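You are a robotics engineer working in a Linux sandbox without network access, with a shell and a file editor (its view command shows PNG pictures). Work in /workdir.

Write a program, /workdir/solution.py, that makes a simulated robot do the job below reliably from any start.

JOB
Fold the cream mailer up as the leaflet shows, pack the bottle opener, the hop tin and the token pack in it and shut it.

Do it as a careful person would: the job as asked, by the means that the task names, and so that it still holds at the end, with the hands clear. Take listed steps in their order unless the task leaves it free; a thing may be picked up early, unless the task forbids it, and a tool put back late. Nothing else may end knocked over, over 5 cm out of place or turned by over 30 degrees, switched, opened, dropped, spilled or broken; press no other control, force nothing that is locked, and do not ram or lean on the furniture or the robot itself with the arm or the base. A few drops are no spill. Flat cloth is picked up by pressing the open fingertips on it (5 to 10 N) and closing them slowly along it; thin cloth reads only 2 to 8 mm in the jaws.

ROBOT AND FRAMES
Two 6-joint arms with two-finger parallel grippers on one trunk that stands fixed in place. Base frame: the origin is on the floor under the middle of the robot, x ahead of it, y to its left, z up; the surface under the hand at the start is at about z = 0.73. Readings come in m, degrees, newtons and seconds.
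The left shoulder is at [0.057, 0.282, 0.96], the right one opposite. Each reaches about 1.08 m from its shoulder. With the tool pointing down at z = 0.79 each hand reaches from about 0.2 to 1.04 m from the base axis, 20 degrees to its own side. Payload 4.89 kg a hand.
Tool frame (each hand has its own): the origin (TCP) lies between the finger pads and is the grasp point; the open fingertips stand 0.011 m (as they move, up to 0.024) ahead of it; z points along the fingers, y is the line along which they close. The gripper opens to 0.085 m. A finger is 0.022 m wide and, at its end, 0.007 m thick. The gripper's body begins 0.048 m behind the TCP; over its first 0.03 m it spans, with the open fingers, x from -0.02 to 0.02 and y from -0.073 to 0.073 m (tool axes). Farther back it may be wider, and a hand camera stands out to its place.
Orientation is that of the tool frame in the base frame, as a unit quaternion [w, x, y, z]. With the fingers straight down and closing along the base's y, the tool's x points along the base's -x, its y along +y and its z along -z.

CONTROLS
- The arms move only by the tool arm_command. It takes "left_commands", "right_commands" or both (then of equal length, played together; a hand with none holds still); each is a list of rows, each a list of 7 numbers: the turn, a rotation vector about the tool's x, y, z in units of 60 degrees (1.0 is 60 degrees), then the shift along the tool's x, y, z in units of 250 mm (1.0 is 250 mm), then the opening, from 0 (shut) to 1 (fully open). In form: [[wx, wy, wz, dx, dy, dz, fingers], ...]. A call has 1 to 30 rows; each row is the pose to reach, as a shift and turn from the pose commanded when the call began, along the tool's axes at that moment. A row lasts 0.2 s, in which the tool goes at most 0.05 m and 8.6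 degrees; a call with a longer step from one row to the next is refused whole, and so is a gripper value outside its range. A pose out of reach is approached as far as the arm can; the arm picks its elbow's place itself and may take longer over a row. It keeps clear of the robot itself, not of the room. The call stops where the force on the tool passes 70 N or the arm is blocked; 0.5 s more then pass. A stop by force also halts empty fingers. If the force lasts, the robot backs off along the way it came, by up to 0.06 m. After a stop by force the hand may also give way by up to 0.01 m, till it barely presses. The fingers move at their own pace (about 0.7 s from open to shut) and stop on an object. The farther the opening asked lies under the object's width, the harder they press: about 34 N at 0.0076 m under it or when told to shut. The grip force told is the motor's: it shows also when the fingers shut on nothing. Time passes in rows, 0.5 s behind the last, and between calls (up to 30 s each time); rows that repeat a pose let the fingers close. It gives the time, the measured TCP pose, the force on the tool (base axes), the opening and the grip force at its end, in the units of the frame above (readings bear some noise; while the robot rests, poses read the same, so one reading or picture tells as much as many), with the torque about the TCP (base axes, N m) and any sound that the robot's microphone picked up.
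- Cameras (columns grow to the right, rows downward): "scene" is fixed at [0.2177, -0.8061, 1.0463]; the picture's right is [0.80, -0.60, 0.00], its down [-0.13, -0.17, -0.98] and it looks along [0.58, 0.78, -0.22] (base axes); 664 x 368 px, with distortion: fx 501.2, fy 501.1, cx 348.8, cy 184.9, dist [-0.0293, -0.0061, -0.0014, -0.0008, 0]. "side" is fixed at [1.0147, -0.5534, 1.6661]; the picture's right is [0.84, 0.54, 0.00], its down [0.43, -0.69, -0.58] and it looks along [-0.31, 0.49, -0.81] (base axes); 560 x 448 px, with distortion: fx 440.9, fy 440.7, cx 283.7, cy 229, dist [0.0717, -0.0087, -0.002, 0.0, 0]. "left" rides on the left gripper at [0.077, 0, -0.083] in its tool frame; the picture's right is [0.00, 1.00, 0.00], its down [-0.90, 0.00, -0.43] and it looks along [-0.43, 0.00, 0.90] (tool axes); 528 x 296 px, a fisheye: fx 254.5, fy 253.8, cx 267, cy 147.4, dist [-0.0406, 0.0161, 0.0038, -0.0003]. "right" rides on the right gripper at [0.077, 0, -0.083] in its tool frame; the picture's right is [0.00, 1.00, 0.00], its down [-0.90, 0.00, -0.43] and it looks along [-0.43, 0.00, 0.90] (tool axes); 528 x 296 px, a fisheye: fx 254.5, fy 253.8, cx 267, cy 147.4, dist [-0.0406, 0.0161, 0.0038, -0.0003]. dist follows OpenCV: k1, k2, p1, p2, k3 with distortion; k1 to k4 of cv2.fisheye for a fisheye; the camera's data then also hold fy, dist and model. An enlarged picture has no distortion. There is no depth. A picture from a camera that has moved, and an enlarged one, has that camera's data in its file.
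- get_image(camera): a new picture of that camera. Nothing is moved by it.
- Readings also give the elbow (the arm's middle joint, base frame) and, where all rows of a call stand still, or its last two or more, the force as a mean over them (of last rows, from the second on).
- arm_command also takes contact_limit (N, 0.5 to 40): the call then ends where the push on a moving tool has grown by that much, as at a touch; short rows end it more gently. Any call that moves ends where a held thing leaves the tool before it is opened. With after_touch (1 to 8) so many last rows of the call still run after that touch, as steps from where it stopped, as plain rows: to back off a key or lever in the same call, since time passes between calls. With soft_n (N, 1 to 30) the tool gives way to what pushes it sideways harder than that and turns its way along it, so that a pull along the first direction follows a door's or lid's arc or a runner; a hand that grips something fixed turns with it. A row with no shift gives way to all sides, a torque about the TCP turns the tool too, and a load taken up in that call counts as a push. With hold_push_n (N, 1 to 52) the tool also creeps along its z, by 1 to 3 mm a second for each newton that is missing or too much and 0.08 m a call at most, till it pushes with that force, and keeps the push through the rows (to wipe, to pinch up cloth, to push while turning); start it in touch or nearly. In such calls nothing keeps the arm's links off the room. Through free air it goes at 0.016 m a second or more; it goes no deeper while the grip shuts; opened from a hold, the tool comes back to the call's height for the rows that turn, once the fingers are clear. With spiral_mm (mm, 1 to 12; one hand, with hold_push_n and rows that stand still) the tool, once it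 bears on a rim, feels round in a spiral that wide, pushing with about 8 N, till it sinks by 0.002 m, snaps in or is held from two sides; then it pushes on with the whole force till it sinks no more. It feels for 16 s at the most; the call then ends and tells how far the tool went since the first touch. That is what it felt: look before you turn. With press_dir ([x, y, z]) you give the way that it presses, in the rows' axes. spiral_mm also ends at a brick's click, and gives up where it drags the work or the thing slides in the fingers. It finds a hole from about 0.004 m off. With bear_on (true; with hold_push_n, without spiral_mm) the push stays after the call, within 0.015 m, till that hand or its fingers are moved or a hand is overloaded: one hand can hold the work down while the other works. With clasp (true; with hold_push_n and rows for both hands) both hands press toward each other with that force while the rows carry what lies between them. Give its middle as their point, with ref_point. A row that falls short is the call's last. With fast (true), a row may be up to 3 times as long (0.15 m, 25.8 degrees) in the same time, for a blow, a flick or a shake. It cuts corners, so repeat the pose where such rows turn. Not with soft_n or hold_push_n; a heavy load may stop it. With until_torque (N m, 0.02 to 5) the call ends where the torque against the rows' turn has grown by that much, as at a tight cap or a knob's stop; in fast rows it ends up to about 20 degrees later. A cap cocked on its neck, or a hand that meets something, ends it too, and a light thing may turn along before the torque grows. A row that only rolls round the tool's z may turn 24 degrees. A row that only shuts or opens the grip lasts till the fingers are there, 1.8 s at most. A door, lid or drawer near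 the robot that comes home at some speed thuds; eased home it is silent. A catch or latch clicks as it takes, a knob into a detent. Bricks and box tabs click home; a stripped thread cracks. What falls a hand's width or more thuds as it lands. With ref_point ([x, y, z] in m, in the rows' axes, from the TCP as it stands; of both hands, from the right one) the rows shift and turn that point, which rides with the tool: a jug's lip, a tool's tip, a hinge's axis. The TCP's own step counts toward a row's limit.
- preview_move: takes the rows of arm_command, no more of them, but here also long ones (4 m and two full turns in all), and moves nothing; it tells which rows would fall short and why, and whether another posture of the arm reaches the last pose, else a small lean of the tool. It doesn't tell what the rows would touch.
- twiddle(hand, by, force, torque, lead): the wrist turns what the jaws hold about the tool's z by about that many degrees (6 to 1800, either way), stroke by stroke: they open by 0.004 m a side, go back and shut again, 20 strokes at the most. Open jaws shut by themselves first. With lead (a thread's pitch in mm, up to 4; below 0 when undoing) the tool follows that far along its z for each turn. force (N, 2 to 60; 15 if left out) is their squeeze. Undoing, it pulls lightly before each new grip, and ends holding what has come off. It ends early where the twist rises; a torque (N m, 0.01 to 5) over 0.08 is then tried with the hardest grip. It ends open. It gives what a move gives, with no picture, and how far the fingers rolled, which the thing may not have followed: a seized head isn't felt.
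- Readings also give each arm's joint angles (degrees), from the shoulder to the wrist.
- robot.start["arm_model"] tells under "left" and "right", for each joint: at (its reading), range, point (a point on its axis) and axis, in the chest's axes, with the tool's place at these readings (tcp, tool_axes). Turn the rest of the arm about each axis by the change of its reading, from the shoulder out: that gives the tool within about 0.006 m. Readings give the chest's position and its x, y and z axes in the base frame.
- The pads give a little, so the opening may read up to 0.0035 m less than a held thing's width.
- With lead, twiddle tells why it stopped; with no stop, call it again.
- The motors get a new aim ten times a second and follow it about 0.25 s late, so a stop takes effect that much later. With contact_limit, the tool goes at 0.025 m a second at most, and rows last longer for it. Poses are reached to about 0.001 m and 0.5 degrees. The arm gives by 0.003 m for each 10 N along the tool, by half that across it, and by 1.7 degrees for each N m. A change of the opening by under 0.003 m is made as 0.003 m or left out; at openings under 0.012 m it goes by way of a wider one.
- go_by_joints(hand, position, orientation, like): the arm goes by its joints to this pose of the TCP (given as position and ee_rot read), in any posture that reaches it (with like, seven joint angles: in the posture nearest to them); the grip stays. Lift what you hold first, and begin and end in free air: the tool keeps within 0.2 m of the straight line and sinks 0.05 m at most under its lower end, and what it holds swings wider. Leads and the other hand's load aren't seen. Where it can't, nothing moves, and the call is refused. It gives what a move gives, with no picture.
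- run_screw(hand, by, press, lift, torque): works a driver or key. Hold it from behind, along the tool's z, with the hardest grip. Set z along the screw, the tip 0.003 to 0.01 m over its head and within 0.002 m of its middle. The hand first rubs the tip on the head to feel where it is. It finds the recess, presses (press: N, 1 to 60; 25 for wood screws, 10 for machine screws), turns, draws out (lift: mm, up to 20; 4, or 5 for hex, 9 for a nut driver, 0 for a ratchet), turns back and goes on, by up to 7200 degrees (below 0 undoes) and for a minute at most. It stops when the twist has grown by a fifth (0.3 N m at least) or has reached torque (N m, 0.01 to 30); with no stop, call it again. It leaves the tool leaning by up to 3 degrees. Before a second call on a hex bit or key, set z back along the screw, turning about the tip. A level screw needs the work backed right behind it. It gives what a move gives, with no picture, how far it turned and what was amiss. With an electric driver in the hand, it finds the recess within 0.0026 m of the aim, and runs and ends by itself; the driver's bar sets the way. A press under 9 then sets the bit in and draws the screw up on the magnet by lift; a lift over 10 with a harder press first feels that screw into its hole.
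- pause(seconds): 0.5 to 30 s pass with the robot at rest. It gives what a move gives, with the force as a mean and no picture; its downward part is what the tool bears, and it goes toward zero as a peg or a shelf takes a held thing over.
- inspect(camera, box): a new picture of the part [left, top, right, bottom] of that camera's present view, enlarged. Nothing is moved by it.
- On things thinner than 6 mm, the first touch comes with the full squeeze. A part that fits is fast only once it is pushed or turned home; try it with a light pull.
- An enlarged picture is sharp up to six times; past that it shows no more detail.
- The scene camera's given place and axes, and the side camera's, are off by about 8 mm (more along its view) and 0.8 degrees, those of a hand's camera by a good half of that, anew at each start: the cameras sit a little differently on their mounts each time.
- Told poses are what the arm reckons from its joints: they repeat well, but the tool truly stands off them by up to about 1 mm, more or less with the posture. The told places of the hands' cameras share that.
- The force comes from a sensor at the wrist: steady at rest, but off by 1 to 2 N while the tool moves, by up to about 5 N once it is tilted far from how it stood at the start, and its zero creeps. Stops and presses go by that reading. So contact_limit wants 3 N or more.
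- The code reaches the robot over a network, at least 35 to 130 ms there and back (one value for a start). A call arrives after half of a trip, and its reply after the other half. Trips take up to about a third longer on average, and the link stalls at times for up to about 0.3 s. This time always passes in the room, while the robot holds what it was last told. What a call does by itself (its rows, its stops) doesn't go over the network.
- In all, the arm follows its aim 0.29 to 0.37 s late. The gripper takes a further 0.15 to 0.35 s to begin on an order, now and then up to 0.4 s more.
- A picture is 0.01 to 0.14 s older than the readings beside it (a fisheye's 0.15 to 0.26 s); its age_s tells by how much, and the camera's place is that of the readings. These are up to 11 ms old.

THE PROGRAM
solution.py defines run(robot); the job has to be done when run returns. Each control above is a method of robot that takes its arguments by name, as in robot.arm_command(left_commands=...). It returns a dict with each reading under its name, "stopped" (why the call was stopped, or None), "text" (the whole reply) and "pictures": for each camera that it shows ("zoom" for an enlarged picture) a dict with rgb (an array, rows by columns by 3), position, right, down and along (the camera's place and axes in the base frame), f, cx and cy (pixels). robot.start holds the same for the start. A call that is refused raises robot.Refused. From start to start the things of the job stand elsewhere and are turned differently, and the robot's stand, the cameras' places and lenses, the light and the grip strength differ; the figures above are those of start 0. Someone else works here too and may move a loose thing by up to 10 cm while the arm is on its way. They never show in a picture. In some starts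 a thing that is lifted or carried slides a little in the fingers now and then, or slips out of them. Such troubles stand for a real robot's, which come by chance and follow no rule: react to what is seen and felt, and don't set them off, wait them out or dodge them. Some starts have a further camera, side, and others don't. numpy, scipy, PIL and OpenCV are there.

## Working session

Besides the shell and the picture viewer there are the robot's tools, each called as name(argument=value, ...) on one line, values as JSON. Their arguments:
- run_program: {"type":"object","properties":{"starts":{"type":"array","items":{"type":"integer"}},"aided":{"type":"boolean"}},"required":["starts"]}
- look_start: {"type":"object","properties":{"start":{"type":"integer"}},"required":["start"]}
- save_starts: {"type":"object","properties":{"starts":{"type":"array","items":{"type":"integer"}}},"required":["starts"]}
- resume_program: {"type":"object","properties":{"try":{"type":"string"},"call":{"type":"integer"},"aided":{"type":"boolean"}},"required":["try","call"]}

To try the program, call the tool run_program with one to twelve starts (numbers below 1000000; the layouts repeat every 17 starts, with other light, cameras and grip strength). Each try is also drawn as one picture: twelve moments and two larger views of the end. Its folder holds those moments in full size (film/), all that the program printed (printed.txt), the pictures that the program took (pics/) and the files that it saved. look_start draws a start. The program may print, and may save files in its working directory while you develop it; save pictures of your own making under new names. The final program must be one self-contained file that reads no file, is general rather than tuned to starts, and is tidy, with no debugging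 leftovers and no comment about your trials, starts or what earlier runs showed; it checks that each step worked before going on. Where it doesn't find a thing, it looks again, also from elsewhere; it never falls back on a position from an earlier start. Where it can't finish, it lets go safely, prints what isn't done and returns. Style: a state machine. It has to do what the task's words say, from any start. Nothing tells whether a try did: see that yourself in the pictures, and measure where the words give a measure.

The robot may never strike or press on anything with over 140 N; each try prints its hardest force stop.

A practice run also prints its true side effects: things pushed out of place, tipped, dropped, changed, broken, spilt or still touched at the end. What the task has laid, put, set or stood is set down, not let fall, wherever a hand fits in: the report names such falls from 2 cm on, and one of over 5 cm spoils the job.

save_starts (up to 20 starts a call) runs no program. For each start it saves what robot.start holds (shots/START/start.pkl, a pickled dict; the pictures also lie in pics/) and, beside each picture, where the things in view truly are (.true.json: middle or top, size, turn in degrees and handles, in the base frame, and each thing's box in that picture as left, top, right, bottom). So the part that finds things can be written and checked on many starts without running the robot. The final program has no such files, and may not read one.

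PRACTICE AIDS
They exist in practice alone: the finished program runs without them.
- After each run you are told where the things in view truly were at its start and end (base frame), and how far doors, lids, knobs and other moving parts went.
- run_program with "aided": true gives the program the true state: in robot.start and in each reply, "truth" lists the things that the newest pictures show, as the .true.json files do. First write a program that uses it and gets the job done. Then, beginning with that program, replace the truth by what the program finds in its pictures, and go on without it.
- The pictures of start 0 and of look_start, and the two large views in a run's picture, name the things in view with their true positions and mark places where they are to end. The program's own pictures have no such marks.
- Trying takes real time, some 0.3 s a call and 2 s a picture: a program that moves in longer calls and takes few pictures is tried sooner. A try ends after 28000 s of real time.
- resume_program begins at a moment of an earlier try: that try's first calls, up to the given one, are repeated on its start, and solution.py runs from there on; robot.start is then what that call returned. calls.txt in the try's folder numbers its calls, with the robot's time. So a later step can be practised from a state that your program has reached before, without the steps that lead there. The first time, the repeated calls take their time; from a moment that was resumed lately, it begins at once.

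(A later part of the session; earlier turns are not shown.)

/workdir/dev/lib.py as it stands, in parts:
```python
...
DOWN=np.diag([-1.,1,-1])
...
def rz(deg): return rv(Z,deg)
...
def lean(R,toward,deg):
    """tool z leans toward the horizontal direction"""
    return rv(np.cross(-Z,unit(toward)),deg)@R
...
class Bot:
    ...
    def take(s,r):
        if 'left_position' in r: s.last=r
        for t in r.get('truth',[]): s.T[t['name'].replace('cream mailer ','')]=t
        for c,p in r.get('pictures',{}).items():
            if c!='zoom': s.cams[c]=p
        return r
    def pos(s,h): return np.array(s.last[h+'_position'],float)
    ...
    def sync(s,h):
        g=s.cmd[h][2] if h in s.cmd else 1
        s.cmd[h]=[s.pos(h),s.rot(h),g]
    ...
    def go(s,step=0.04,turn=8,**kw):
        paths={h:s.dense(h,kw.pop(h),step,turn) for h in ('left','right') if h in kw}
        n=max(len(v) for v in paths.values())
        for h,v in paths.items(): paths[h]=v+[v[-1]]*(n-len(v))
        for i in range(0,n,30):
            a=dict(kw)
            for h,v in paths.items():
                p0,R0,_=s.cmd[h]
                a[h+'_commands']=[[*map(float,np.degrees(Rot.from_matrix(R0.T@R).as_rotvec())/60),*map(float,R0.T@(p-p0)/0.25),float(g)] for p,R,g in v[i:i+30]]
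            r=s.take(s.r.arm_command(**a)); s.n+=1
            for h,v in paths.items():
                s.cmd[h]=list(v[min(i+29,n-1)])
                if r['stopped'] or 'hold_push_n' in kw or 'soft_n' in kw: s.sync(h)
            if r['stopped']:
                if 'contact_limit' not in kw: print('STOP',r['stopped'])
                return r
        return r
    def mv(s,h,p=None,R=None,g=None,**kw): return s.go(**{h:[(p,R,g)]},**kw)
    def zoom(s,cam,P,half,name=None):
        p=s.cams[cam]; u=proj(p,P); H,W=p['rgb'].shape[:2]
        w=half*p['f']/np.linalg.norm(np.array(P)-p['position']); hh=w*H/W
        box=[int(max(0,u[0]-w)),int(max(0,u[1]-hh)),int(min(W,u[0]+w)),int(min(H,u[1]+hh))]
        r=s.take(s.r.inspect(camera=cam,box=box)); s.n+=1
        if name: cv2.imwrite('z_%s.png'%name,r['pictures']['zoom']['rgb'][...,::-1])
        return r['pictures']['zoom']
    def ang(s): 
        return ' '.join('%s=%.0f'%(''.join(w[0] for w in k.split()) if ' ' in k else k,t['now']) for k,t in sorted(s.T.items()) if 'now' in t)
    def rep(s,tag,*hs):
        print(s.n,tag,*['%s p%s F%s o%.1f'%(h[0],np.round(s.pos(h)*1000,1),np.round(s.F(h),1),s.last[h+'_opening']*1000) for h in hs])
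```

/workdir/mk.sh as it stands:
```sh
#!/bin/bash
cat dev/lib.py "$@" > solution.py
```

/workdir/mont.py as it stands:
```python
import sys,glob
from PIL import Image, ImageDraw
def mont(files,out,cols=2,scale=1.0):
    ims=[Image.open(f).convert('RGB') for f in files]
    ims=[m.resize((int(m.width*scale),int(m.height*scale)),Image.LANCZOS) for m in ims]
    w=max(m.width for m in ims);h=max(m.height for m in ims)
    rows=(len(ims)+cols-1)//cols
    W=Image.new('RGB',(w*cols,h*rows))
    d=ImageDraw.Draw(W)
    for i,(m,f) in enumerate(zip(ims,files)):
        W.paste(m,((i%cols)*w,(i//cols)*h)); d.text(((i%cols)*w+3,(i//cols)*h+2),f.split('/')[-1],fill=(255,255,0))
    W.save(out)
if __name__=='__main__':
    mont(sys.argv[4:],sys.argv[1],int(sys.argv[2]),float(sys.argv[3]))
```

View /workdir/m.png

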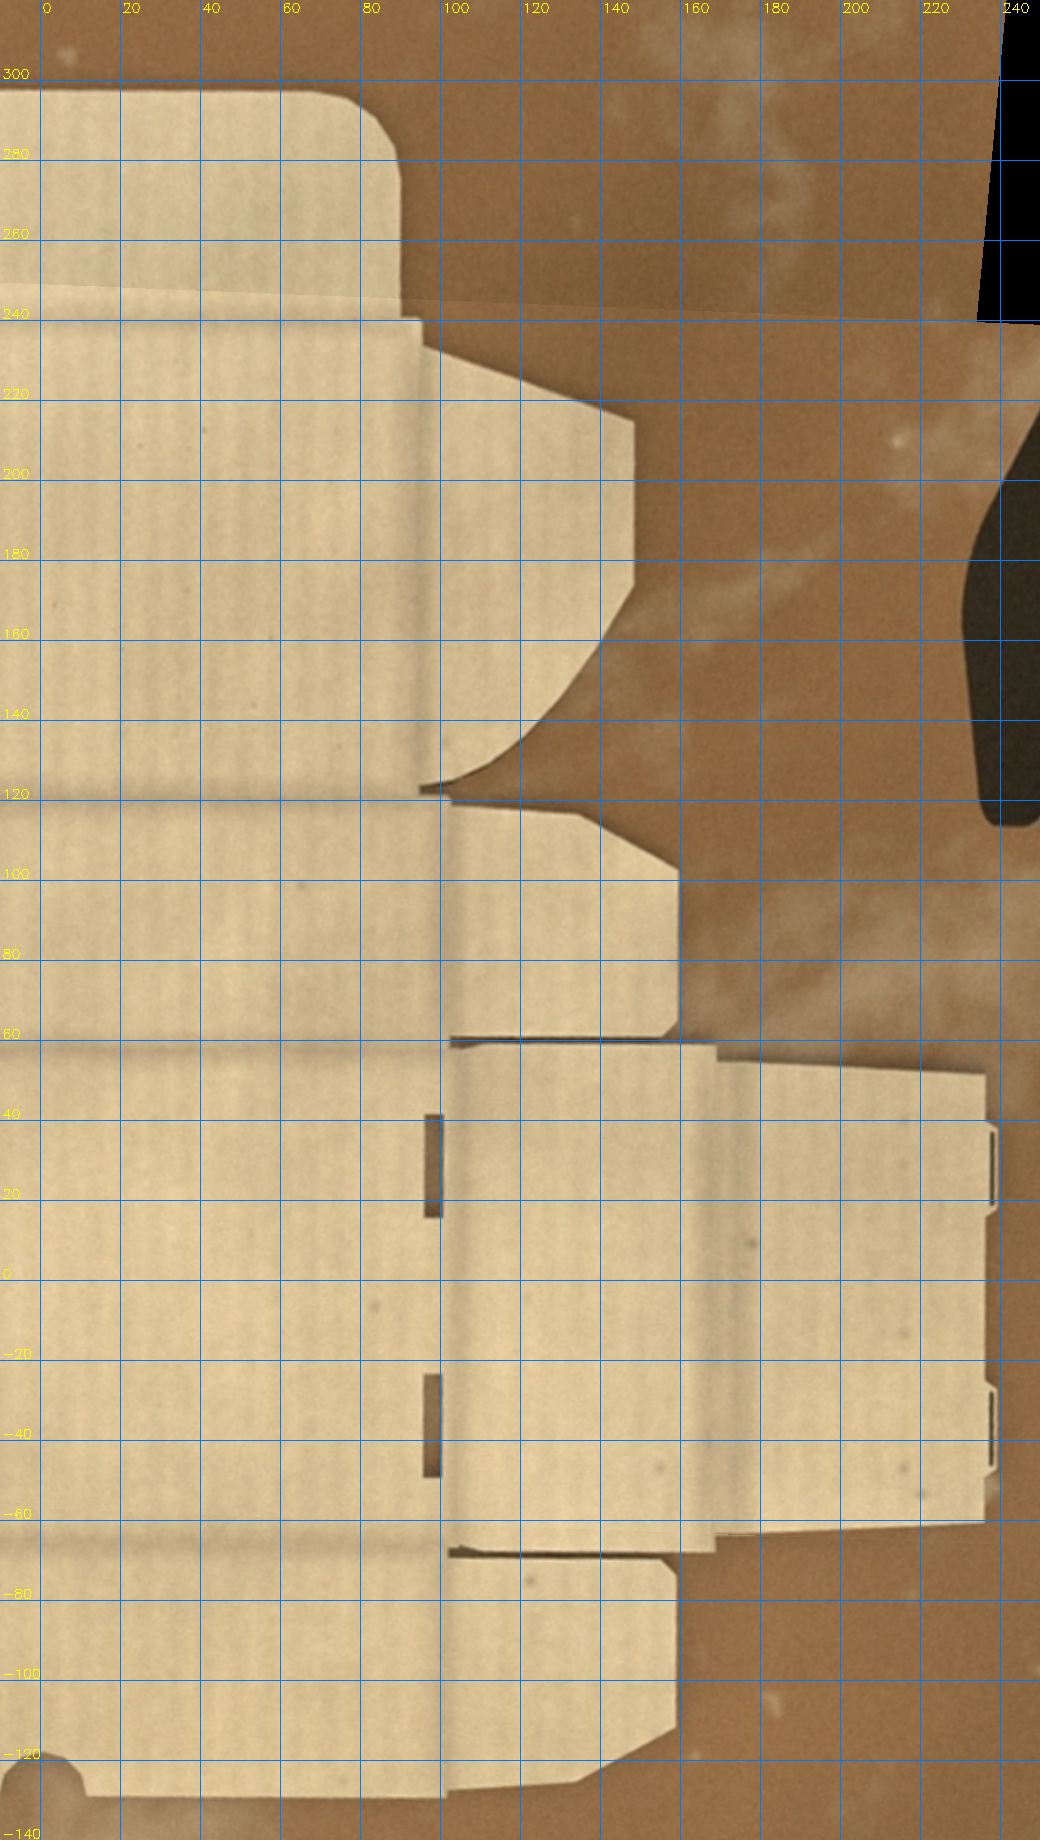

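```bash
cd /workdir; python3 - <<'E'
s=open('dev/lib.py').read()
s=s.replace("if r['stopped'] or 'hold_push_n' in kw or 'soft_n' in kw: s.sync(h)","""if r['stopped'] or 'hold_push_n' in kw or 'soft_n' in kw or 'out of reach' in r['text']: s.sync(h)
            for k in r:
                if 'reach' in k or 'clear' in k or 'sound' in k or 'heard' in k: print('  !!',k,r[k])""")
open('dev/lib.py','w').write(s)
E
cat > dev/e2.py <<'E'
def run(robot):
    b=Bot(robot); c=np.array(b.T['cream mailer']['centre']); M=rz(b.T['cream mailer']['yaw'])
    W=lambda u,v,z=0: c*[1,1,0]+M@np.array([u,v,z])/1000+[0,0,.73]
    D=M@rz(90)@DOWN
    RL=lean(D,M@[1,0,0],35)
    def tip(P,R,loc=(0,0,24.5)): return P-R@np.array(loc)/1000
    b.go(left=[(tip(W(-70,30,60),RL),RL,0)],right=[(W(40,-135,100),D,0)])
    r=b.mv('left',tip(W(-70,30,15),RL))
    r=b.mv('left',tip(W(-70,30,-5),RL),contact_limit=3,step=0.002); b.rep('touch','left')
    b.mv('left',b.cmd['left'][0]-[0,0,0.003]); b.take(robot.pause(seconds=0.5)); b.rep('hold','left')
    b.mv('right',tip(W(40,-142,10),D))
    b.mv('right',tip(W(40,-142,-5),D),contact_limit=3,step=0.002); b.rep('table','right')
    z0=(b.pos('right')[2]-0.73)*1000-24.5; print('z0',z0)
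    E=lambda v,z: tip(W(40,v,z+z0),D,(-11,0,24.5))
    def a(tag):
        b.rep(tag+' fw=%s c=%s'%(b.T['front wall']['now'],b.T['cream mailer']['centre']),'right')
    b.zoom('scene',W(0,-80,20),0.12)
    b.mv('right',E(-130,0.3))
    b.mv('right',E(-118,0.3),contact_limit=3,step=0.001); a('edge')
    v0=((b.pos('right')-c)@M)[1]*1000+11; print('v0',v0)
    b.mv('right',E(v0+0.7,0.3)); a('push')
    for th in (3,8,15,25):
        b.mv('right',E(v0+0.7+63*(1-np.cos(np.radians(th))),0.3+63*np.sin(np.radians(th))*0.9),step=0.003); a('th%d'%th)
    b.zoom('scene',W(0,-80,20),0.12,'a')
    b.mv('right',E(-130,10)); a('rel')
    b.mv('right',E(-130,2))
    for th in (45,70,90,105,120,135,150):
        t=np.radians(th)
        if th<=90: e=[(E(-61.6-63*np.cos(t)-1.5,2),),]
        else: e=[(E(-66,20),),(E(-61.6-50*np.cos(t)-1.5*np.sin(t),1.5+50*np.sin(t)-1.5*np.cos(t)),)]
        b.go(right=e,step=0.01); b.take(robot.pause(seconds=0.5)); a('to%d'%th)
        if th in(90,135): b.zoom('scene',W(0,-80,20),0.12,'b%d'%th)
        b.go(right=[(E(-66,55 if th>90 else 10),),(E(-130,10),)],step=0.02); a('rel'); b.take(robot.pause(seconds=2)); a('rel2')
    print(b.ang())
E
./mk.sh dev/e2.py
```

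```text
(no output)
```

run_program(starts=[1], aided=true)

```text
start 1: the program ran to its end; ended at 78 s after 48 calls; force stops 0; side effects: gift is still touched; picture: runs/004_start1/film.png
truly, at the start (base frame, m): cream mailer middle [0.666, 0.11, 0.731], turned -88.0 degrees; bottle opener middle [0.716, 0.437, 0.739], turned 91.0 degrees; cream mailer inside top [0.67, 0.11, 0.733], turned -88.0 degrees; hop tin middle [0.805, 0.394, 0.739], turned -58.0 degrees; token pack middle [0.705, -0.196, 0.739], turned -145.0 degrees; cream mailer left inner wall middle [0.66, 0.314, 0.731], turned to 0.0 degrees (shut 90.0, open 0.0); cream mailer left wall top middle [0.661, 0.279, 0.731], turned to 0.0 degrees (shut 90.0, open 0.0); cream mailer right front ear middle [0.578, -0.02, 0.731], turned to -0.0 degrees (shut 90.0, open 0.0); cream mailer left outer wall middle [0.662, 0.245, 0.731], turned to 0.0 degrees (shut 90.0, open 0.0); cream mailer right wall top middle [0.671, -0.06, 0.731], turned to 0.0 degrees (shut 90.0, open 0.0); cream mailer left front ear middle [0.57, 0.234, 0.731], turned to -0.0 degrees (shut 90.0, open 0.0); cream mailer right inner wall middle [0.672, -0.095, 0.731], turned to 0.0 degrees (shut 90.0, open 0.0); cream mailer left back ear middle [0.754, 0.24, 0.731], turned to 0.0 degrees (shut 90.0, open 0.0); cream mailer right outer wall middle [0.67, -0.025, 0.731], turned to 0.0 degrees (shut 90.0, open 0.0); cream mailer front wall middle [0.573, 0.107, 0.731], turned to 0.0 degrees (shut 90.0, open 0.0); cream mailer left lid wing middle [0.848, 0.23, 0.731], turned to 0.0 degrees (shut 90.0, open 0.0)
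truly, at the end (base frame, m): cream mailer middle [0.691, 0.113, 0.731], turned -83.0 degrees; bottle opener middle [0.716, 0.437, 0.739], turned 91.0 degrees; cream mailer inside top [0.695, 0.113, 0.733], turned -83.0 degrees; hop tin middle [0.805, 0.394, 0.739], turned -58.0 degrees; token pack middle [0.705, -0.196, 0.739], turned -145.0 degrees; cream mailer left outer wall middle [0.674, 0.247, 0.731], turned to 0.0 degrees (shut 90.0, open 0.0); cream mailer front wall middle [0.599, 0.101, 0.731], turned to 0.0 degrees (shut 90.0, open 0.0); cream mailer left wall top middle [0.669, 0.281, 0.731], turned to 0.0 degrees (shut 90.0, open 0.0); cream mailer left back ear middle [0.766, 0.251, 0.732], turned to 0.0 degrees (shut 90.0, open 0.0); cream mailer left front ear middle [0.584, 0.227, 0.732], turned to 0.0 degrees (shut 90.0, open 0.0); cream mailer back wall middle [0.784, 0.125, 0.731], turned to 0.0 degrees (shut 90.0, open 0.0); cream mailer left inner wall middle [0.665, 0.315, 0.732], turned to 0.0 degrees (shut 90.0, open 0.0); cream mailer right front ear middle [0.617, -0.025, 0.732], turned to 0.0 degrees (shut 90.0, open 0.0); cream mailer left lid wing middle [0.86, 0.251, 0.732], turned to 0.1 degrees (shut 90.0, open 0.0); cream mailer lid middle [0.874, 0.137, 0.731], turned to -0.0 degrees (shut 90.0, open 0.0); cream mailer right outer wall middle [0.709, -0.021, 0.731], turned to -0.0 degrees (shut 90.0, open 0.0)
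truly, parts that move: cream mailer left inner wall turns from 90 (shut) to 0 (open) degrees: 0 at the start, 0 to 0 on the way, 0 at the end; cream mailer left wall top turns from 90 (shut) to 0 (open) degrees: 0 at the start, 0 to 0 on the way, 0 at the end; cream mailer right front ear turns from 90 (shut) to 0 (open) degrees: -0 at the start, -0 to -0 on the way, 0 at the end; cream mailer left outer wall turns from 90 (shut) to 0 (open) degrees: 0 at the start, 0 to 0 on the way, 0 at the end; cream mailer right wall top turns from 90 (shut) to 0 (open) degrees: 0 at the start, 0 to 0 on the way, 0 at the end; cream mailer left front ear turns from 90 (shut) to 0 (open) degrees: -0 at the start, -0 to -0 on the way, 0 at the end; cream mailer right inner wall turns from 90 (shut) to 0 (open) degrees: 0 at the start, 0 to 0 on the way, 0 at the end; cream mailer left back ear turns from 90 (shut) to 0 (open) degrees: 0 at the start, 0 to 0 on the way, 0 at the end
4.8  65.5 754.1] F[-0.7 -0.3  1. ] o0.0
z0 -0.3999999999999915
9 edge fw=0.0 c=[0.671, 0.11, 0.731] r p[538.6  64.7 754.4] F[-2.5 -0.2  0.5] o0.0
v0 -117.90333856285616
10 push fw=0.0 c=[0.672, 0.11, 0.731] r p[539.4  64.7 754.5] F[-1.4  0.3  0.3] o0.0
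11 th3 fw=0.0 c=[0.672, 0.11, 0.731] r p[539.4  64.8 756.9] F[0.1 0.3 0. ] o0.0
12 th8 fw=0.0 c=[0.672, 0.11, 0.731] r p[540.2  64.8 762.2] F[-0.3  0.4 -0.2] o0.0
13 th15 fw=0.0 c=[0.672, 0.11, 0.731] r p[541.5  64.9 768.5] F[ 0.3 -0.1  0. ] o0.0
14 th25 fw=0.0 c=[0.672, 0.11, 0.731] r p[544.7  65.1 778. ] F[0.  0.3 0.6] o0.0
16 rel fw=0.0 c=[0.672, 0.11, 0.731] r p[526.4  64.4 764.3] F[ 0.6 -0.2 -0.3] o0.0
18 to45 fw=0.5 c=[0.68, 0.111, 0.731] r p[548.6  65.3 756.4] F[-2.  -0.2  0.2] o0.0
19 rel fw=0.6 c=[0.691, 0.113, 0.731] r p[526.9  64.4 763.8] F[ 1.  -0.1  0. ] o0.0
19 rel2 fw=0.6 c=[0.691, 0.113, 0.731] r p[527.   64.5 763.8] F[ 1.2 -0.1 -0.1] o0.0
20 to70 fw=-0.0 c=[0.691, 0.113, 0.731] r p[571.8  66.4 757. ] F[-1.8 -0.3  2.6] o0.0
21 rel fw=0.0 c=[0.691, 0.113, 0.731] r p[526.3  64.3 763.9] F[0.4 0.  0.1] o0.0
21 rel2 fw=0.0 c=[0.691, 0.113, 0.731] r p[526.4  64.3 763.8] F[-0.1  0.2  0.3] o0.0
22 to90 fw=0.0 c=[0.691, 0.113, 0.731] r p[593.2  66.5 756.8] F[-2.6 -0.6  4.1] o0.0
24 rel fw=0.0 c=[0.691, 0.113, 0.731] r p[526.2  64.4 763.8] F[1.  0.1 0.5] o0.0
24 rel2 fw=0.0 c=[0.691, 0.113, 0.731] r p[526.4  64.4 763.6] F[0.4 0.1 0.6] o0.0
25 to105 fw=0.0 c=[0.691, 0.113, 0.731] r p[605.9  67.5 803.9] F[-0.7  0.2  0.6] o0.0
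26 rel fw=0.0 c=[0.691, 0.113, 0.731] r p[526.6  64.3 763.7] F[0.3 1.4 0.7] o0.0
26 rel2 fw=0.0 c=[0.691, 0.113, 0.731] r p[526.6  64.3 763.8] F[0.5 1.5 0.6] o0.0
27 to120 fw=0.0 c=[0.691, 0.113, 0.731] r p[618.3  68.  799.5] F[0.  0.  0.2] o0.0
28 rel fw=0.0 c=[0.691, 0.113, 0.731] r p[526.2  64.5 763.6] F[ 0.2  0.9 -0.1] o0.0
28 rel2 fw=0.0 c=[0.691, 0.113, 0.731] r p[526.3  64.4 763.5] F[0.1 0.5 0.3] o0.0
29 to135 fw=0.0 c=[0.691, 0.113, 0.731] r p[628.8  67.7 791.9] F[ 0.1  0.5 -0.4] o0.0
31 rel fw=0.0 c=[0.691, 0.113, 0.731] r p[526.5  64.5 763.9] F[ 0.3 -0.1  0.4] o0.0
31 rel2 fw=0.0 c=[0.691, 0.113, 0.731] r p[526.5  64.5 764. ] F[0.2 0.2 0.1] o0.0
32 to150 fw=0.0 c=[0.691, 0.113, 0.731] r p[636.9  68.4 781.5] F[-0.7  0.2 -0.3] o0.0
33 rel fw=0.0 c=[0.691, 0.113, 0.731] r p[526.2  64.4 763.9] F[ 0.1 -0.6  0.2] o0.0
33 rel2 fw=0.0 c=[0.691, 0.113, 0.731] r p[526.3  64.3 763.9] F[ 0.4 -0.2  0.9] o0.0
bw=0 fw=0 lbe=0 lfe=0 liw=0 llw=0 low=0 lwt=0 lid=-0 rfe=0 riw=0 row=-0 rwt=0
```

```bash
cd /workdir; d=$(ls -d runs/*|tail -1); head -22 $d/printed.txt; python3 mont.py m.png 3 0.8 $d/z_*.png
```

```text
3 touch l p[692.8 195.3 754.2] F[-1.  -0.1  0.8] o0.0
4 hold l p[693.1 195.3 753.5] F[-2.7 -0.5  6.4] o0.0
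6 table r p[524.8  65.5 754.1] F[-0.7 -0.3  1. ] o0.0
z0 -0.3999999999999915
9 edge fw=0.0 c=[0.671, 0.11, 0.731] r p[538.6  64.7 754.4] F[-2.5 -0.2  0.5] o0.0
v0 -117.90333856285616
10 push fw=0.0 c=[0.672, 0.11, 0.731] r p[539.4  64.7 754.5] F[-1.4  0.3  0.3] o0.0
11 th3 fw=0.0 c=[0.672, 0.11, 0.731] r p[539.4  64.8 756.9] F[0.1 0.3 0. ] o0.0
12 th8 fw=0.0 c=[0.672, 0.11, 0.731] r p[540.2  64.8 762.2] F[-0.3  0.4 -0.2] o0.0
13 th15 fw=0.0 c=[0.672, 0.11, 0.731] r p[541.5  64.9 768.5] F[ 0.3 -0.1  0. ] o0.0
14 th25 fw=0.0 c=[0.672, 0.11, 0.731] r p[544.7  65.1 778. ] F[0.  0.3 0.6] o0.0
16 rel fw=0.0 c=[0.672, 0.11, 0.731] r p[526.4  64.4 764.3] F[ 0.6 -0.2 -0.3] o0.0
18 to45 fw=0.5 c=[0.68, 0.111, 0.731] r p[548.6  65.3 756.4] F[-2.  -0.2  0.2] o0.0
19 rel fw=0.6 c=[0.691, 0.113, 0.731] r p[526.9  64.4 763.8] F[ 1.  -0.1  0. ] o0.0
19 rel2 fw=0.6 c=[0.691, 0.113, 0.731] r p[527.   64.5 763.8] F[ 1.2 -0.1 -0.1] o0.0
20 to70 fw=-0.0 c=[0.691, 0.113, 0.731] r p[571.8  66.4 757. ] F[-1.8 -0.3  2.6] o0.0
21 rel fw=0.0 c=[0.691, 0.113, 0.731] r p[526.3  64.3 763.9] F[0.4 0.  0.1] o0.0
21 rel2 fw=0.0 c=[0.691, 0.113, 0.731] r p[526.4  64.3 763.8] F[-0.1  0.2  0.3] o0.0
22 to90 fw=0.0 c=[0.691, 0.113, 0.731] r p[593.2  66.5 756.8] F[-2.6 -0.6  4.1] o0.0
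24 rel fw=0.0 c=[0.691, 0.113, 0.731] r p[526.2  64.4 763.8] F[1.  0.1 0.5] o0.0
24 rel2 fw=0.0 c=[0.691, 0.113, 0.731] r p[526.4  64.4 763.6] F[0.4 0.1 0.6] o0.0
25 to105 fw=0.0 c=[0.691, 0.113, 0.731] r p[605.9  67.5 803.9] F[-0.7  0.2  0.6] o0.0
```

View /workdir/m.png

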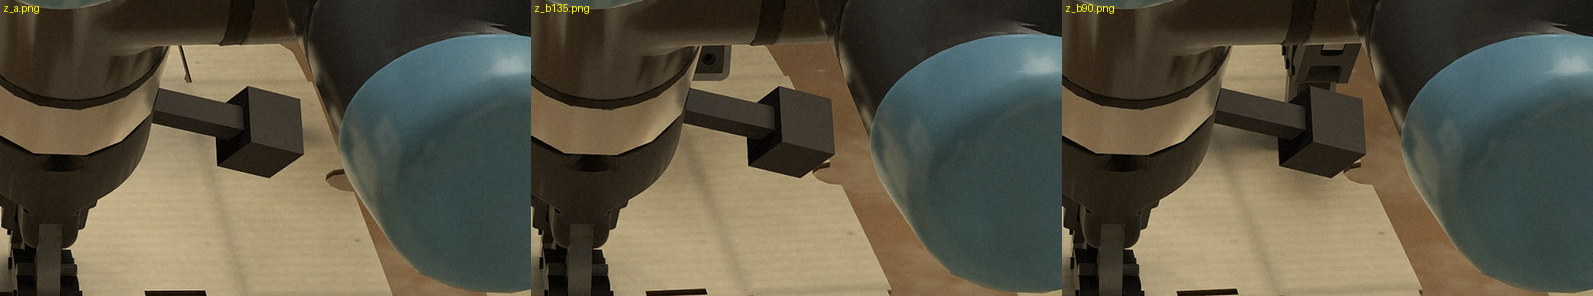

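```bash
cd /workdir; cat >> dev/lib.py <<'E'
import builtins
_LOG=open('log.txt','w')
def print(*a): builtins.print(*a,file=_LOG,flush=True)
def tip(P,R,loc=(0,0,24.5)): return P-R@np.array(loc)/1000
def frame(b):
    c=np.array(b.T['cream mailer']['centre']); M=rz(b.T['cream mailer']['yaw'])
    return c,M,(lambda u,v,z=0: c*[1,1,0]+M@np.array([u,v,z])/1000+[0,0,.73])
E
sed -i "s/^_LOG=open('log.txt','w')/_LOG=open('log.txt','w') if not __import__('os').path.exists('mk.sh') else __import__('sys').stdout/" dev/lib.py
cat > dev/e3.py <<'E'
def run(robot):
    b=Bot(robot); c,M,W=frame(b)
    D=M@rz(90)@DOWN
    RL=lean(rz(90)@D,M@[1,0,0],30); print(RL)
    RR=rz(-90)@D
    b.go(left=[(tip(W(0,15,40),RL),RL,0.6)],right=[(W(25,-140,100),RR,0)])
    r=b.mv('left',tip(W(0,15,12),RL))
    r=b.mv('left',tip(W(0,15,-5),RL),contact_limit=3,step=0.002); b.rep('touch','left')
    b.go(left=[(b.cmd['left'][0]-[0,0,0.006],)],right=[(tip(W(25,-140,6),RR),)]); b.rep('hold','left')
    b.mv('right',tip(W(25,-140,-5),RR),contact_limit=3,step=0.002); b.rep('table','right')
    z0=(b.pos('right')[2]-0.73)*1000-24.5; print('z0',z0,RR)
    sy=np.sign(RR[:,1]@M[:,1])
    E=lambda v,z: tip(W(25,v,z+z0),RR,(0,7*sy,24.5))
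    def a(tag):
        b.rep(tag+' fw=%s c=%s %s'%(b.T['front wall']['now'],b.T['cream mailer']['centre'],b.T['cream mailer']['yaw']),'right')
    b.zoom('scene',W(0,-80,20),0.12)
    b.mv('right',E(-127,0.2))
    b.mv('right',E(-120,0.2),contact_limit=3,step=0.001); a('edge')
    v0=((b.pos('right')-c)@M)[1]*1000+7; print('v0',v0)
    for dv,z in((1,0.2),(2,3),(3,7),(5,12),(9,20)):
        b.mv('right',E(v0+dv,z),step=0.002); a('z%d'%z)
    b.zoom('side',W(0,-80,20),0.12,'a')
    if b.T['front wall']['now']<8: return
    b.mv('right',E(-135,10)); a('rel')
    for th in (45,90,120,150):
        t=np.radians(th)
        if th<=90: e=[(E(-130,2),),(E(-61.6-3*np.cos(t)/np.sin(t)-1.5/np.sin(t)-15*np.cos(t)/np.sin(t),2+16),)]
        else: e=[(E(-66,30),),(E(-61.6-50*np.cos(t)-1.5*np.sin(t),1.5+50*np.sin(t)-1.5*np.cos(t)),)]
        b.go(right=e,step=0.01); a('to%d'%th)
        b.go(right=[(E(-66,55 if th>90 else 10),),(E(-135,10),)],step=0.03); a('rel')
    b.take(robot.pause(seconds=3)); a('rel2')
    print(b.ang())
E
./mk.sh dev/e3.py
```

```text
(no output)
```

run_program(starts=[1], aided=true)

```text
start 1: the program ran to its end; ended at 19 s after 14 calls; force stops 0; side effects: gift is still touched; picture: runs/005_start1/film.png
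truly, at the start (base frame, m): cream mailer middle [0.666, 0.11, 0.731], turned -88.0 degrees; bottle opener middle [0.716, 0.437, 0.739], turned 91.0 degrees; cream mailer inside top [0.67, 0.11, 0.733], turned -88.0 degrees; hop tin middle [0.805, 0.394, 0.739], turned -58.0 degrees; token pack middle [0.705, -0.196, 0.739], turned -145.0 degrees; cream mailer left inner wall middle [0.66, 0.314, 0.731], turned to 0.0 degrees (shut 90.0, open 0.0); cream mailer left wall top middle [0.661, 0.279, 0.731], turned to 0.0 degrees (shut 90.0, open 0.0); cream mailer right front ear middle [0.578, -0.02, 0.731], turned to -0.0 degrees (shut 90.0, open 0.0); cream mailer left outer wall middle [0.662, 0.245, 0.731], turned to 0.0 degrees (shut 90.0, open 0.0); cream mailer right wall top middle [0.671, -0.06, 0.731], turned to 0.0 degrees (shut 90.0, open 0.0); cream mailer left front ear middle [0.57, 0.234, 0.731], turned to -0.0 degrees (shut 90.0, open 0.0); cream mailer right inner wall middle [0.672, -0.095, 0.731], turned to 0.0 degrees (shut 90.0, open 0.0); cream mailer left back ear middle [0.754, 0.24, 0.731], turned to 0.0 degrees (shut 90.0, open 0.0); cream mailer right outer wall middle [0.67, -0.025, 0.731], turned to 0.0 degrees (shut 90.0, open 0.0); cream mailer front wall middle [0.573, 0.107, 0.731], turned to 0.0 degrees (shut 90.0, open 0.0); cream mailer left lid wing middle [0.848, 0.23, 0.731], turned to 0.0 degrees (shut 90.0, open 0.0)
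truly, at the end (base frame, m): cream mailer middle [0.668, 0.11, 0.731], turned -88.0 degrees; bottle opener middle [0.716, 0.437, 0.739], turned 91.0 degrees; cream mailer inside top [0.672, 0.11, 0.733], turned -88.0 degrees; hop tin middle [0.805, 0.394, 0.739], turned -58.0 degrees; token pack middle [0.705, -0.196, 0.739], turned -145.0 degrees; cream mailer front wall middle [0.576, 0.107, 0.731], turned to 0.0 degrees (shut 90.0, open 0.0); cream mailer back wall middle [0.761, 0.113, 0.731], turned to -0.0 degrees (shut 90.0, open 0.0); cream mailer right front ear middle [0.581, -0.02, 0.732], turned to 0.0 degrees (shut 90.0, open 0.0); cream mailer left outer wall middle [0.664, 0.245, 0.732], turned to 0.0 degrees (shut 90.0, open 0.0); cream mailer left back ear middle [0.756, 0.241, 0.732], turned to 0.0 degrees (shut 90.0, open 0.0); cream mailer right outer wall middle [0.673, -0.025, 0.731], turned to 0.0 degrees (shut 90.0, open 0.0); cream mailer left front ear middle [0.572, 0.234, 0.732], turned to 0.0 degrees (shut 90.0, open 0.0); cream mailer left wall top middle [0.662, 0.28, 0.732], turned to -0.0 degrees (shut 90.0, open 0.0); cream mailer right back ear middle [0.764, -0.014, 0.732], turned to 0.0 degrees (shut 90.0, open 0.0); cream mailer lid middle [0.853, 0.117, 0.731], turned to 0.0 degrees (shut 90.0, open 0.0); cream mailer right wall top middle [0.674, -0.06, 0.732], turned to -0.0 degrees (shut 90.0, open 0.0)
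truly, parts that move: cream mailer left inner wall turns from 90 (shut) to 0 (open) degrees: 0 at the start, 0 to 0 on the way, 0 at the end; cream mailer left wall top turns from 90 (shut) to 0 (open) degrees: 0 at the start, 0 to 0 on the way, -0 at the end; cream mailer right front ear turns from 90 (shut) to 0 (open) degrees: -0 at the start, -0 to -0 on the way, 0 at the end; cream mailer left outer wall turns from 90 (shut) to 0 (open) degrees: 0 at the start, 0 to 0 on the way, 0 at the end; cream mailer right wall top turns from 90 (shut) to 0 (open) degrees: 0 at the start, 0 to 0 on the way, -0 at the end; cream mailer left front ear turns from 90 (shut) to 0 (open) degrees: -0 at the start, -0 to -0 on the way, 0 at the end; cream mailer right inner wall turns from 90 (shut) to 0 (open) degrees: 0 at the start, 0 to 0 on the way, 0 at the end; cream mailer left back ear turns from 90 (shut) to 0 (open) degrees: 0 at the start, 0 to 0 on the way, 0 at the end
```

```bash
cd /workdir; d=$(ls -d runs/*|tail -1); cat $d/log.txt
```

```text
[[ 0.0302 -0.9994  0.0174]
 [-0.8655 -0.0349 -0.4997]
 [ 0.5    -0.     -0.866 ]]
3 touch l p[680.  123.  755.5] F[-1.4 -0.4  1.4] o51.6
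4 hold l p[681.3 122.6 752.6] F[-1.5 -1.1  9.2] o62.4
5 table r p[526.3  79.9 754.3] F[1.1 0.2 0.8] o0.0
z0 -0.20000000000000995 [[-0.0349  0.9994  0.    ]
 [ 0.9994  0.0349  0.    ]
 [ 0.      0.     -1.    ]]
8 edge fw=-0.0 c=[0.668, 0.11, 0.732] -88.0 r p[539.6  80.7 755.9] F[-1.9 -0.3  3.6] o0.0
v0 -120.34555578859708
9 z0 fw=-0.0 c=[0.668, 0.11, 0.732] -88.0 r p[540.3  81.1 755.6] F[-4.4 -0.4  6.8] o0.0
10 z3 fw=-0.0 c=[0.668, 0.11, 0.732] -88.0 r p[542.   80.8 756.7] F[-2.1  1.   2.9] o0.0
11 z7 fw=-0.0 c=[0.668, 0.11, 0.731] -88.0 r p[542.2  80.8 759.1] F[-0.1  0.2 -0.5] o0.0
12 z12 fw=0.0 c=[0.668, 0.11, 0.731] -88.0 r p[544.2  81.  764.2] F[ 0.4  0.1 -0.1] o0.0
13 z20 fw=0.0 c=[0.668, 0.11, 0.731] -88.0 r p[548.8  81.2 772.8] F[-0.1 -0.2  0. ] o0.0
```

```bash
cd /workdir; cat > dev/e4.py <<'E'
def run(robot):
    b=Bot(robot); c,M,W=frame(b)
    D=M@rz(90)@DOWN
    RL=lean(rz(90)@D,M@[1,0,0],35)
    RR=lean(rz(-90)@D,M@[0,1,0],4)
    U=35
    b.go(left=[(tip(W(-15,15,40),RL),RL,0.0)],right=[(W(U,-95,100),RR,1)])
    r=b.mv('left',tip(W(-15,15,12),RL))
    r=b.mv('left',tip(W(-15,15,-5),RL),contact_limit=3,step=0.002); b.rep('touch','left')
    sy=np.sign(RR[:,1]@M[:,1]); loc=(0,-42.6*sy,11)
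    b.go(left=[(b.cmd['left'][0]-[0,0,0.006],)],right=[(tip(W(U,-132,6),RR,loc),)]); b.rep('hold','left')
    b.mv('right',tip(W(U,-132,-5),RR,loc),contact_limit=3,step=0.002); b.rep('table','right')
    z0=(b.pos('right')[2]+(RR@loc)[2]/1000-0.73)*1000; print('z0',z0)
    E=lambda v,z: tip(W(U,v,z+z0),RR,loc)
    def a(tag):
        b.rep(tag+' fw=%s c=%s %s'%(b.T['front wall']['now'],b.T['cream mailer']['centre'],b.T['cream mailer']['yaw']),'right')
    b.zoom('scene',W(0,-80,20),0.12)
    b.mv('right',E(-127,0.0))
    b.mv('right',E(-120,0.0),contact_limit=3,step=0.001); a('edge')
    b.zoom('right',W(U,-125,0),0.03,'e') if b.take(robot.get_image(camera='right')) else 0
    v0=((b.pos('right')+RR@loc/1000-c)@M)[1]*1000; print('v0',v0)
    for dv,z in((1,0.0),(2,3),(3,7),(5,12),(9,20)):
        b.mv('right',E(v0+dv,z),step=0.002); a('z%d'%z)
    b.zoom('side',W(0,-80,20),0.12,'a')
    if b.T['front wall']['now']<8: return
    b.mv('right',E(-135,15)); a('rel')
    for th in (45,90,120,150):
        t=np.radians(th)
        if th<=90: e=[(E(-130,2),),(E(-61.6-3*np.cos(t)/np.sin(t)-1.5/np.sin(t)-25*np.cos(t)/np.sin(t),2+26),)]
        else: e=[(E(-66,30),),(E(-61.6-50*np.cos(t)-1.5*np.sin(t),1.5+50*np.sin(t)-1.5*np.cos(t)),)]
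        b.go(right=e,step=0.01); a('to%d'%th)
        b.go(right=[(E(-66,55 if th>90 else 28),),(E(-135,28),)],step=0.03); a('rel')
    b.take(robot.pause(seconds=3)); a('rel2')
    print(b.ang())
E
./mk.sh dev/e4.py
```

```text
(no output)
```

run_program(starts=[1], aided=true)

```text
start 1: the program ran to its end; ended at 18 s after 16 calls; force stops 0; side effects: gift is still touched; picture: runs/006_start1/film.png
truly, at the start (base frame, m): cream mailer middle [0.666, 0.11, 0.731], turned -88.0 degrees; bottle opener middle [0.716, 0.437, 0.739], turned 91.0 degrees; cream mailer inside top [0.67, 0.11, 0.733], turned -88.0 degrees; hop tin middle [0.805, 0.394, 0.739], turned -58.0 degrees; token pack middle [0.705, -0.196, 0.739], turned -145.0 degrees; cream mailer left inner wall middle [0.66, 0.314, 0.731], turned to 0.0 degrees (shut 90.0, open 0.0); cream mailer left wall top middle [0.661, 0.279, 0.731], turned to 0.0 degrees (shut 90.0, open 0.0); cream mailer right front ear middle [0.578, -0.02, 0.731], turned to -0.0 degrees (shut 90.0, open 0.0); cream mailer left outer wall middle [0.662, 0.245, 0.731], turned to 0.0 degrees (shut 90.0, open 0.0); cream mailer right wall top middle [0.671, -0.06, 0.731], turned to 0.0 degrees (shut 90.0, open 0.0); cream mailer left front ear middle [0.57, 0.234, 0.731], turned to -0.0 degrees (shut 90.0, open 0.0); cream mailer right inner wall middle [0.672, -0.095, 0.731], turned to 0.0 degrees (shut 90.0, open 0.0); cream mailer left back ear middle [0.754, 0.24, 0.731], turned to 0.0 degrees (shut 90.0, open 0.0); cream mailer right outer wall middle [0.67, -0.025, 0.731], turned to 0.0 degrees (shut 90.0, open 0.0); cream mailer front wall middle [0.573, 0.107, 0.731], turned to 0.0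 degrees (shut 90.0, open 0.0); cream mailer left lid wing middle [0.848, 0.23, 0.731], turned to 0.0 degrees (shut 90.0, open 0.0)
truly, at the end (base frame, m): cream mailer middle [0.673, 0.111, 0.731], turned -88.0 degrees; bottle opener middle [0.716, 0.437, 0.739], turned 91.0 degrees; cream mailer inside top [0.677, 0.111, 0.733], turned -88.0 degrees; hop tin middle [0.805, 0.394, 0.739], turned -58.0 degrees; token pack middle [0.705, -0.196, 0.739], turned -145.0 degrees; cream mailer front wall middle [0.58, 0.107, 0.732], turned to 1.1 degrees (shut 90.0, open 0.0); cream mailer back wall middle [0.766, 0.114, 0.731], turned to -0.0 degrees (shut 90.0, open 0.0); cream mailer right front ear middle [0.587, -0.021, 0.732], turned to 0.0 degrees (shut 90.0, open 0.0); cream mailer left outer wall middle [0.667, 0.245, 0.732], turned to 0.0 degrees (shut 90.0, open 0.0); cream mailer right outer wall middle [0.678, -0.024, 0.731], turned to 0.0 degrees (shut 90.0, open 0.0); cream mailer left back ear middle [0.759, 0.242, 0.732], turned to 0.0 degrees (shut 90.0, open 0.0); cream mailer left front ear middle [0.576, 0.234, 0.732], turned to 0.0 degrees (shut 90.0, open 0.0); cream mailer left wall top middle [0.666, 0.28, 0.732], turned to -0.0 degrees (shut 90.0, open 0.0); cream mailer right wall top middle [0.68, -0.059, 0.731], turned to -0.0 degrees (shut 90.0, open 0.0); cream mailer left inner wall middle [0.664, 0.315, 0.732], turned to -0.0 degrees (shut 90.0, open 0.0); cream mailer right back ear middle [0.77, -0.013, 0.732], turned to 0.0 degrees (shut 90.0, open 0.0)
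truly, parts that move: cream mailer left inner wall turns from 90 (shut) to 0 (open) degrees: 0 at the start, 0 to 0 on the way, -0 at the end; cream mailer left wall top turns from 90 (shut) to 0 (open) degrees: 0 at the start, 0 to 0 on the way, -0 at the end; cream mailer right front ear turns from 90 (shut) to 0 (open) degrees: -0 at the start, -0 to -0 on the way, 0 at the end; cream mailer left outer wall turns from 90 (shut) to 0 (open) degrees: 0 at the start, 0 to 0 on the way, 0 at the end; cream mailer right wall top turns from 90 (shut) to 0 (open) degrees: 0 at the start, 0 to 0 on the way, -0 at the end; cream mailer left front ear turns from 90 (shut) to 0 (open) degrees: -0 at the start, -0 to -0 on the way, 0 at the end; cream mailer right inner wall turns from 90 (shut) to 0 (open) degrees: 0 at the start, 0 to 0 on the way, 0 at the end; cream mailer left back ear turns from 90 (shut) to 0 (open) degrees: 0 at the start, 0 to 0 on the way, 0 at the end
```

```bash
cd /workdir; d=$(ls -d runs/*|tail -1); cat $d/log.txt;  python3 mont.py m.png 3 1 $d/z_*.png
```

```text
3 touch l p[679.6 139.9 757.9] F[-1.4 -0.3  1.1] o0.0
4 hold l p[679.6 140.1 757.5] F[-5.1 -0.5 14.9] o0.0
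5 table r p[575.4  71.8 743.8] F[-0.5 -0.1  1. ] o85.3
z0 -0.1448303343577484
8 edge fw=0.0 c=[0.671, 0.11, 0.731] -88.0 r p[589.7  72.3 744.5] F[-1.2 -0.7  0.3] o85.3
v0 -119.29813845712447
10 z0 fw=0.0 c=[0.672, 0.111, 0.731] -88.0 r p[591.2  72.6 744.1] F[-0.8  0.4  0. ] o85.3
11 z3 fw=1.2 c=[0.673, 0.111, 0.731] -88.0 r p[592.3  72.5 747. ] F[-0.1 -0.6  0.1] o85.3
12 z7 fw=1.1 c=[0.673, 0.111, 0.731] -88.0 r p[593.4  72.5 751. ] F[-0.1 -0.2  0.2] o85.3
13 z12 fw=1.1 c=[0.673, 0.111, 0.731] -88.0 r p[595.4  72.8 755.8] F[-0.4  0.4 -0.1] o85.3
14 z20 fw=1.1 c=[0.673, 0.111, 0.731] -88.0 r p[599.   73.  763.9] F[-0.4 -0.8  0.5] o85.3
```

View /workdir/m.png

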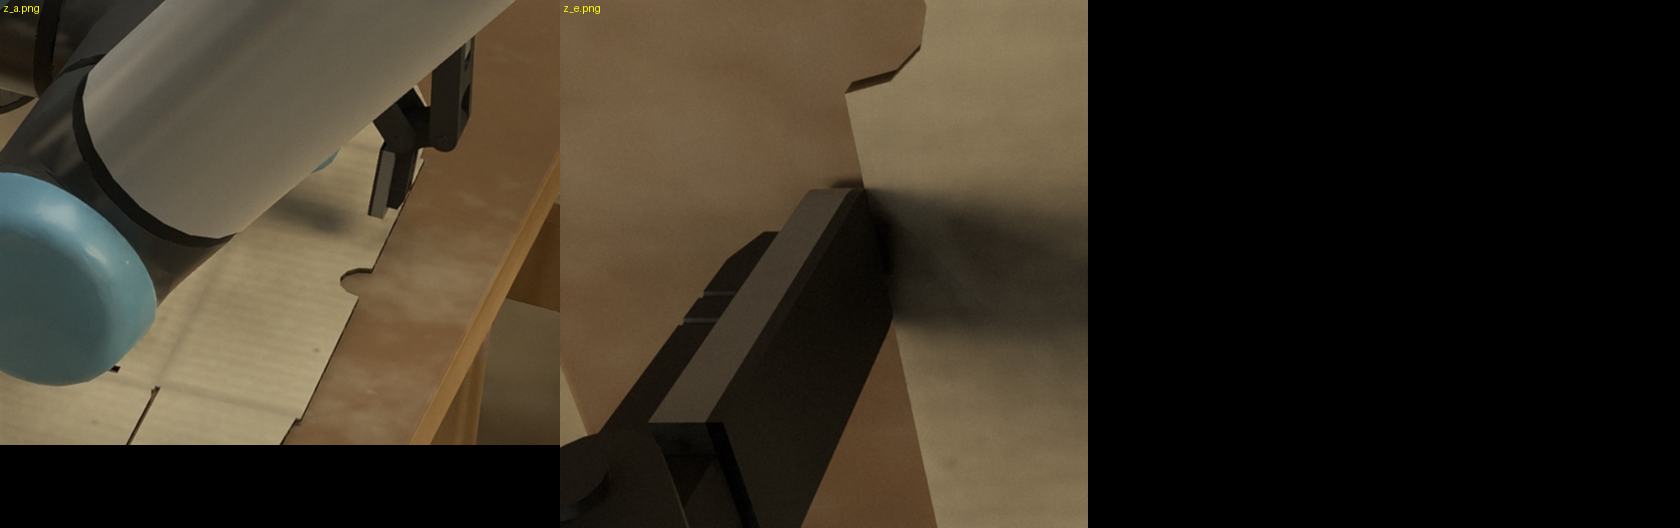

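```bash
cd /workdir; python3 - <<'E'
s=open('dev/e4.py').read()
s=s.replace("""    r=b.mv('left',tip(W(-15,15,12),RL))
    r=b.mv('left',tip(W(-15,15,-5),RL),contact_limit=3,step=0.002); b.rep('touch','left')
""","""    r=b.mv('left',tip(W(-15,15,10),RL))
    r=b.go(left=[(None,)]*5,hold_push_n=15,bear_on=True,press_dir=list(RL.T@-Z)); b.rep('touch','left'); print(r['text'])
""").replace("b.go(left=[(b.cmd['left'][0]-[0,0,0.006],)],right","b.go(right").replace("""b.T['cream mailer']['yaw']),'right')""","""b.T['cream mailer']['yaw']),'right','left')""")
s=s.replace("    b.zoom('right',W(U,-125,0),0.03,'e') if b.take(robot.get_image(camera='right')) else 0\n","")
s=s.replace("    if b.T['front wall']['now']<8: return\n","")
open('dev/e4.py','w').write(s)
E
./mk.sh dev/e4.py
```

```text
(no output)
```

run_program(starts=[1], aided=true)

```text
start 1: the program ran to its end; ended at 39 s after 24 calls; force stops 0; side effects: gift is still touched; picture: runs/007_start1/film.png
truly, at the start (base frame, m): cream mailer middle [0.666, 0.11, 0.731], turned -88.0 degrees; bottle opener middle [0.716, 0.437, 0.739], turned 91.0 degrees; cream mailer inside top [0.67, 0.11, 0.733], turned -88.0 degrees; hop tin middle [0.805, 0.394, 0.739], turned -58.0 degrees; token pack middle [0.705, -0.196, 0.739], turned -145.0 degrees; cream mailer left inner wall middle [0.66, 0.314, 0.731], turned to 0.0 degrees (shut 90.0, open 0.0); cream mailer left wall top middle [0.661, 0.279, 0.731], turned to 0.0 degrees (shut 90.0, open 0.0); cream mailer right front ear middle [0.578, -0.02, 0.731], turned to -0.0 degrees (shut 90.0, open 0.0); cream mailer left outer wall middle [0.662, 0.245, 0.731], turned to 0.0 degrees (shut 90.0, open 0.0); cream mailer right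 wall top middle [0.671, -0.06, 0.731], turned to 0.0 degrees (shut 90.0, open 0.0); cream mailer left front ear middle [0.57, 0.234, 0.731], turned to -0.0 degrees (shut 90.0, open 0.0); cream mailer right inner wall middle [0.672, -0.095, 0.731], turned to 0.0 degrees (shut 90.0, open 0.0); cream mailer left back ear middle [0.754, 0.24, 0.731], turned to 0.0 degrees (shut 90.0, open 0.0); cream mailer right outer wall middle [0.67, -0.025, 0.731], turned to 0.0 degrees (shut 90.0, open 0.0); cream mailer front wall middle [0.573, 0.107, 0.731], turned to 0.0 degrees (shut 90.0, open 0.0); cream mailer left lid wing middle [0.848, 0.23, 0.731], turned to 0.0 degrees (shut 90.0, open 0.0)
truly, at the end (base frame, m): cream mailer middle [0.668, 0.109, 0.731], turned -88.0 degrees; bottle opener middle [0.716, 0.437, 0.739], turned 91.0 degrees; cream mailer inside top [0.672, 0.11, 0.733], turned -88.0 degrees; hop tin middle [0.805, 0.394, 0.739], turned -58.0 degrees; token pack middle [0.705, -0.196, 0.739], turned -145.0 degrees; cream mailer front wall middle [0.575, 0.106, 0.732], turned to 0.6 degrees (shut 90.0, open 0.0); cream mailer back wall middle [0.761, 0.113, 0.731], turned to 0.0 degrees (shut 90.0, open 0.0); cream mailer right front ear middle [0.581, -0.021, 0.732], turned to 0.0 degrees (shut 90.0, open 0.0); cream mailer left outer wall middle [0.663, 0.244, 0.732], turned to 0.1 degrees (shut 90.0, open 0.0); cream mailer left back ear middle [0.755, 0.24, 0.732], turned to 0.0 degrees (shut 90.0, open 0.0); cream mailer left wall top middle [0.661, 0.279, 0.732], turned to -0.0 degrees (shut 90.0, open 0.0); cream mailer right outer wall middle [0.672, -0.025, 0.731], turned to 0.0 degrees (shut 90.0, open 0.0); cream mailer left front ear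 middle [0.571, 0.233, 0.732], turned to 0.0 degrees (shut 90.0, open 0.0); cream mailer right wall top middle [0.674, -0.06, 0.732], turned to -0.0 degrees (shut 90.0, open 0.0); cream mailer lid middle [0.852, 0.116, 0.732], turned to -0.0 degrees (shut 90.0, open 0.0); cream mailer left inner wall middle [0.66, 0.313, 0.732], turned to -0.0 degrees (shut 90.0, open 0.0)
truly, parts that move: cream mailer left inner wall turns from 90 (shut) to 0 (open) degrees: 0 at the start, 0 to 0 on the way, -0 at the end; cream mailer left wall top turns from 90 (shut) to 0 (open) degrees: 0 at the start, 0 to 0 on the way, -0 at the end; cream mailer right front ear turns from 90 (shut) to 0 (open) degrees: -0 at the start, -0 to -0 on the way, 0 at the end; cream mailer left outer wall turns from 90 (shut) to 0 (open) degrees: 0 at the start, 0 to 0.1 on the way, 0.1 at the end; cream mailer right wall top turns from 90 (shut) to 0 (open) degrees: 0 at the start, 0 to 0 on the way, -0 at the end; cream mailer left front ear turns from 90 (shut) to 0 (open) degrees: -0 at the start, -0 to -0 on the way, 0 at the end; cream mailer right inner wall turns from 90 (shut) to 0 (open) degrees: 0 at the start, 0 to 0 on the way, 0 at the end; cream mailer left back ear turns from 90 (shut) to 0 (open) degrees: 0 at the start, 0 to 0 on the way, 0 at the end
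```

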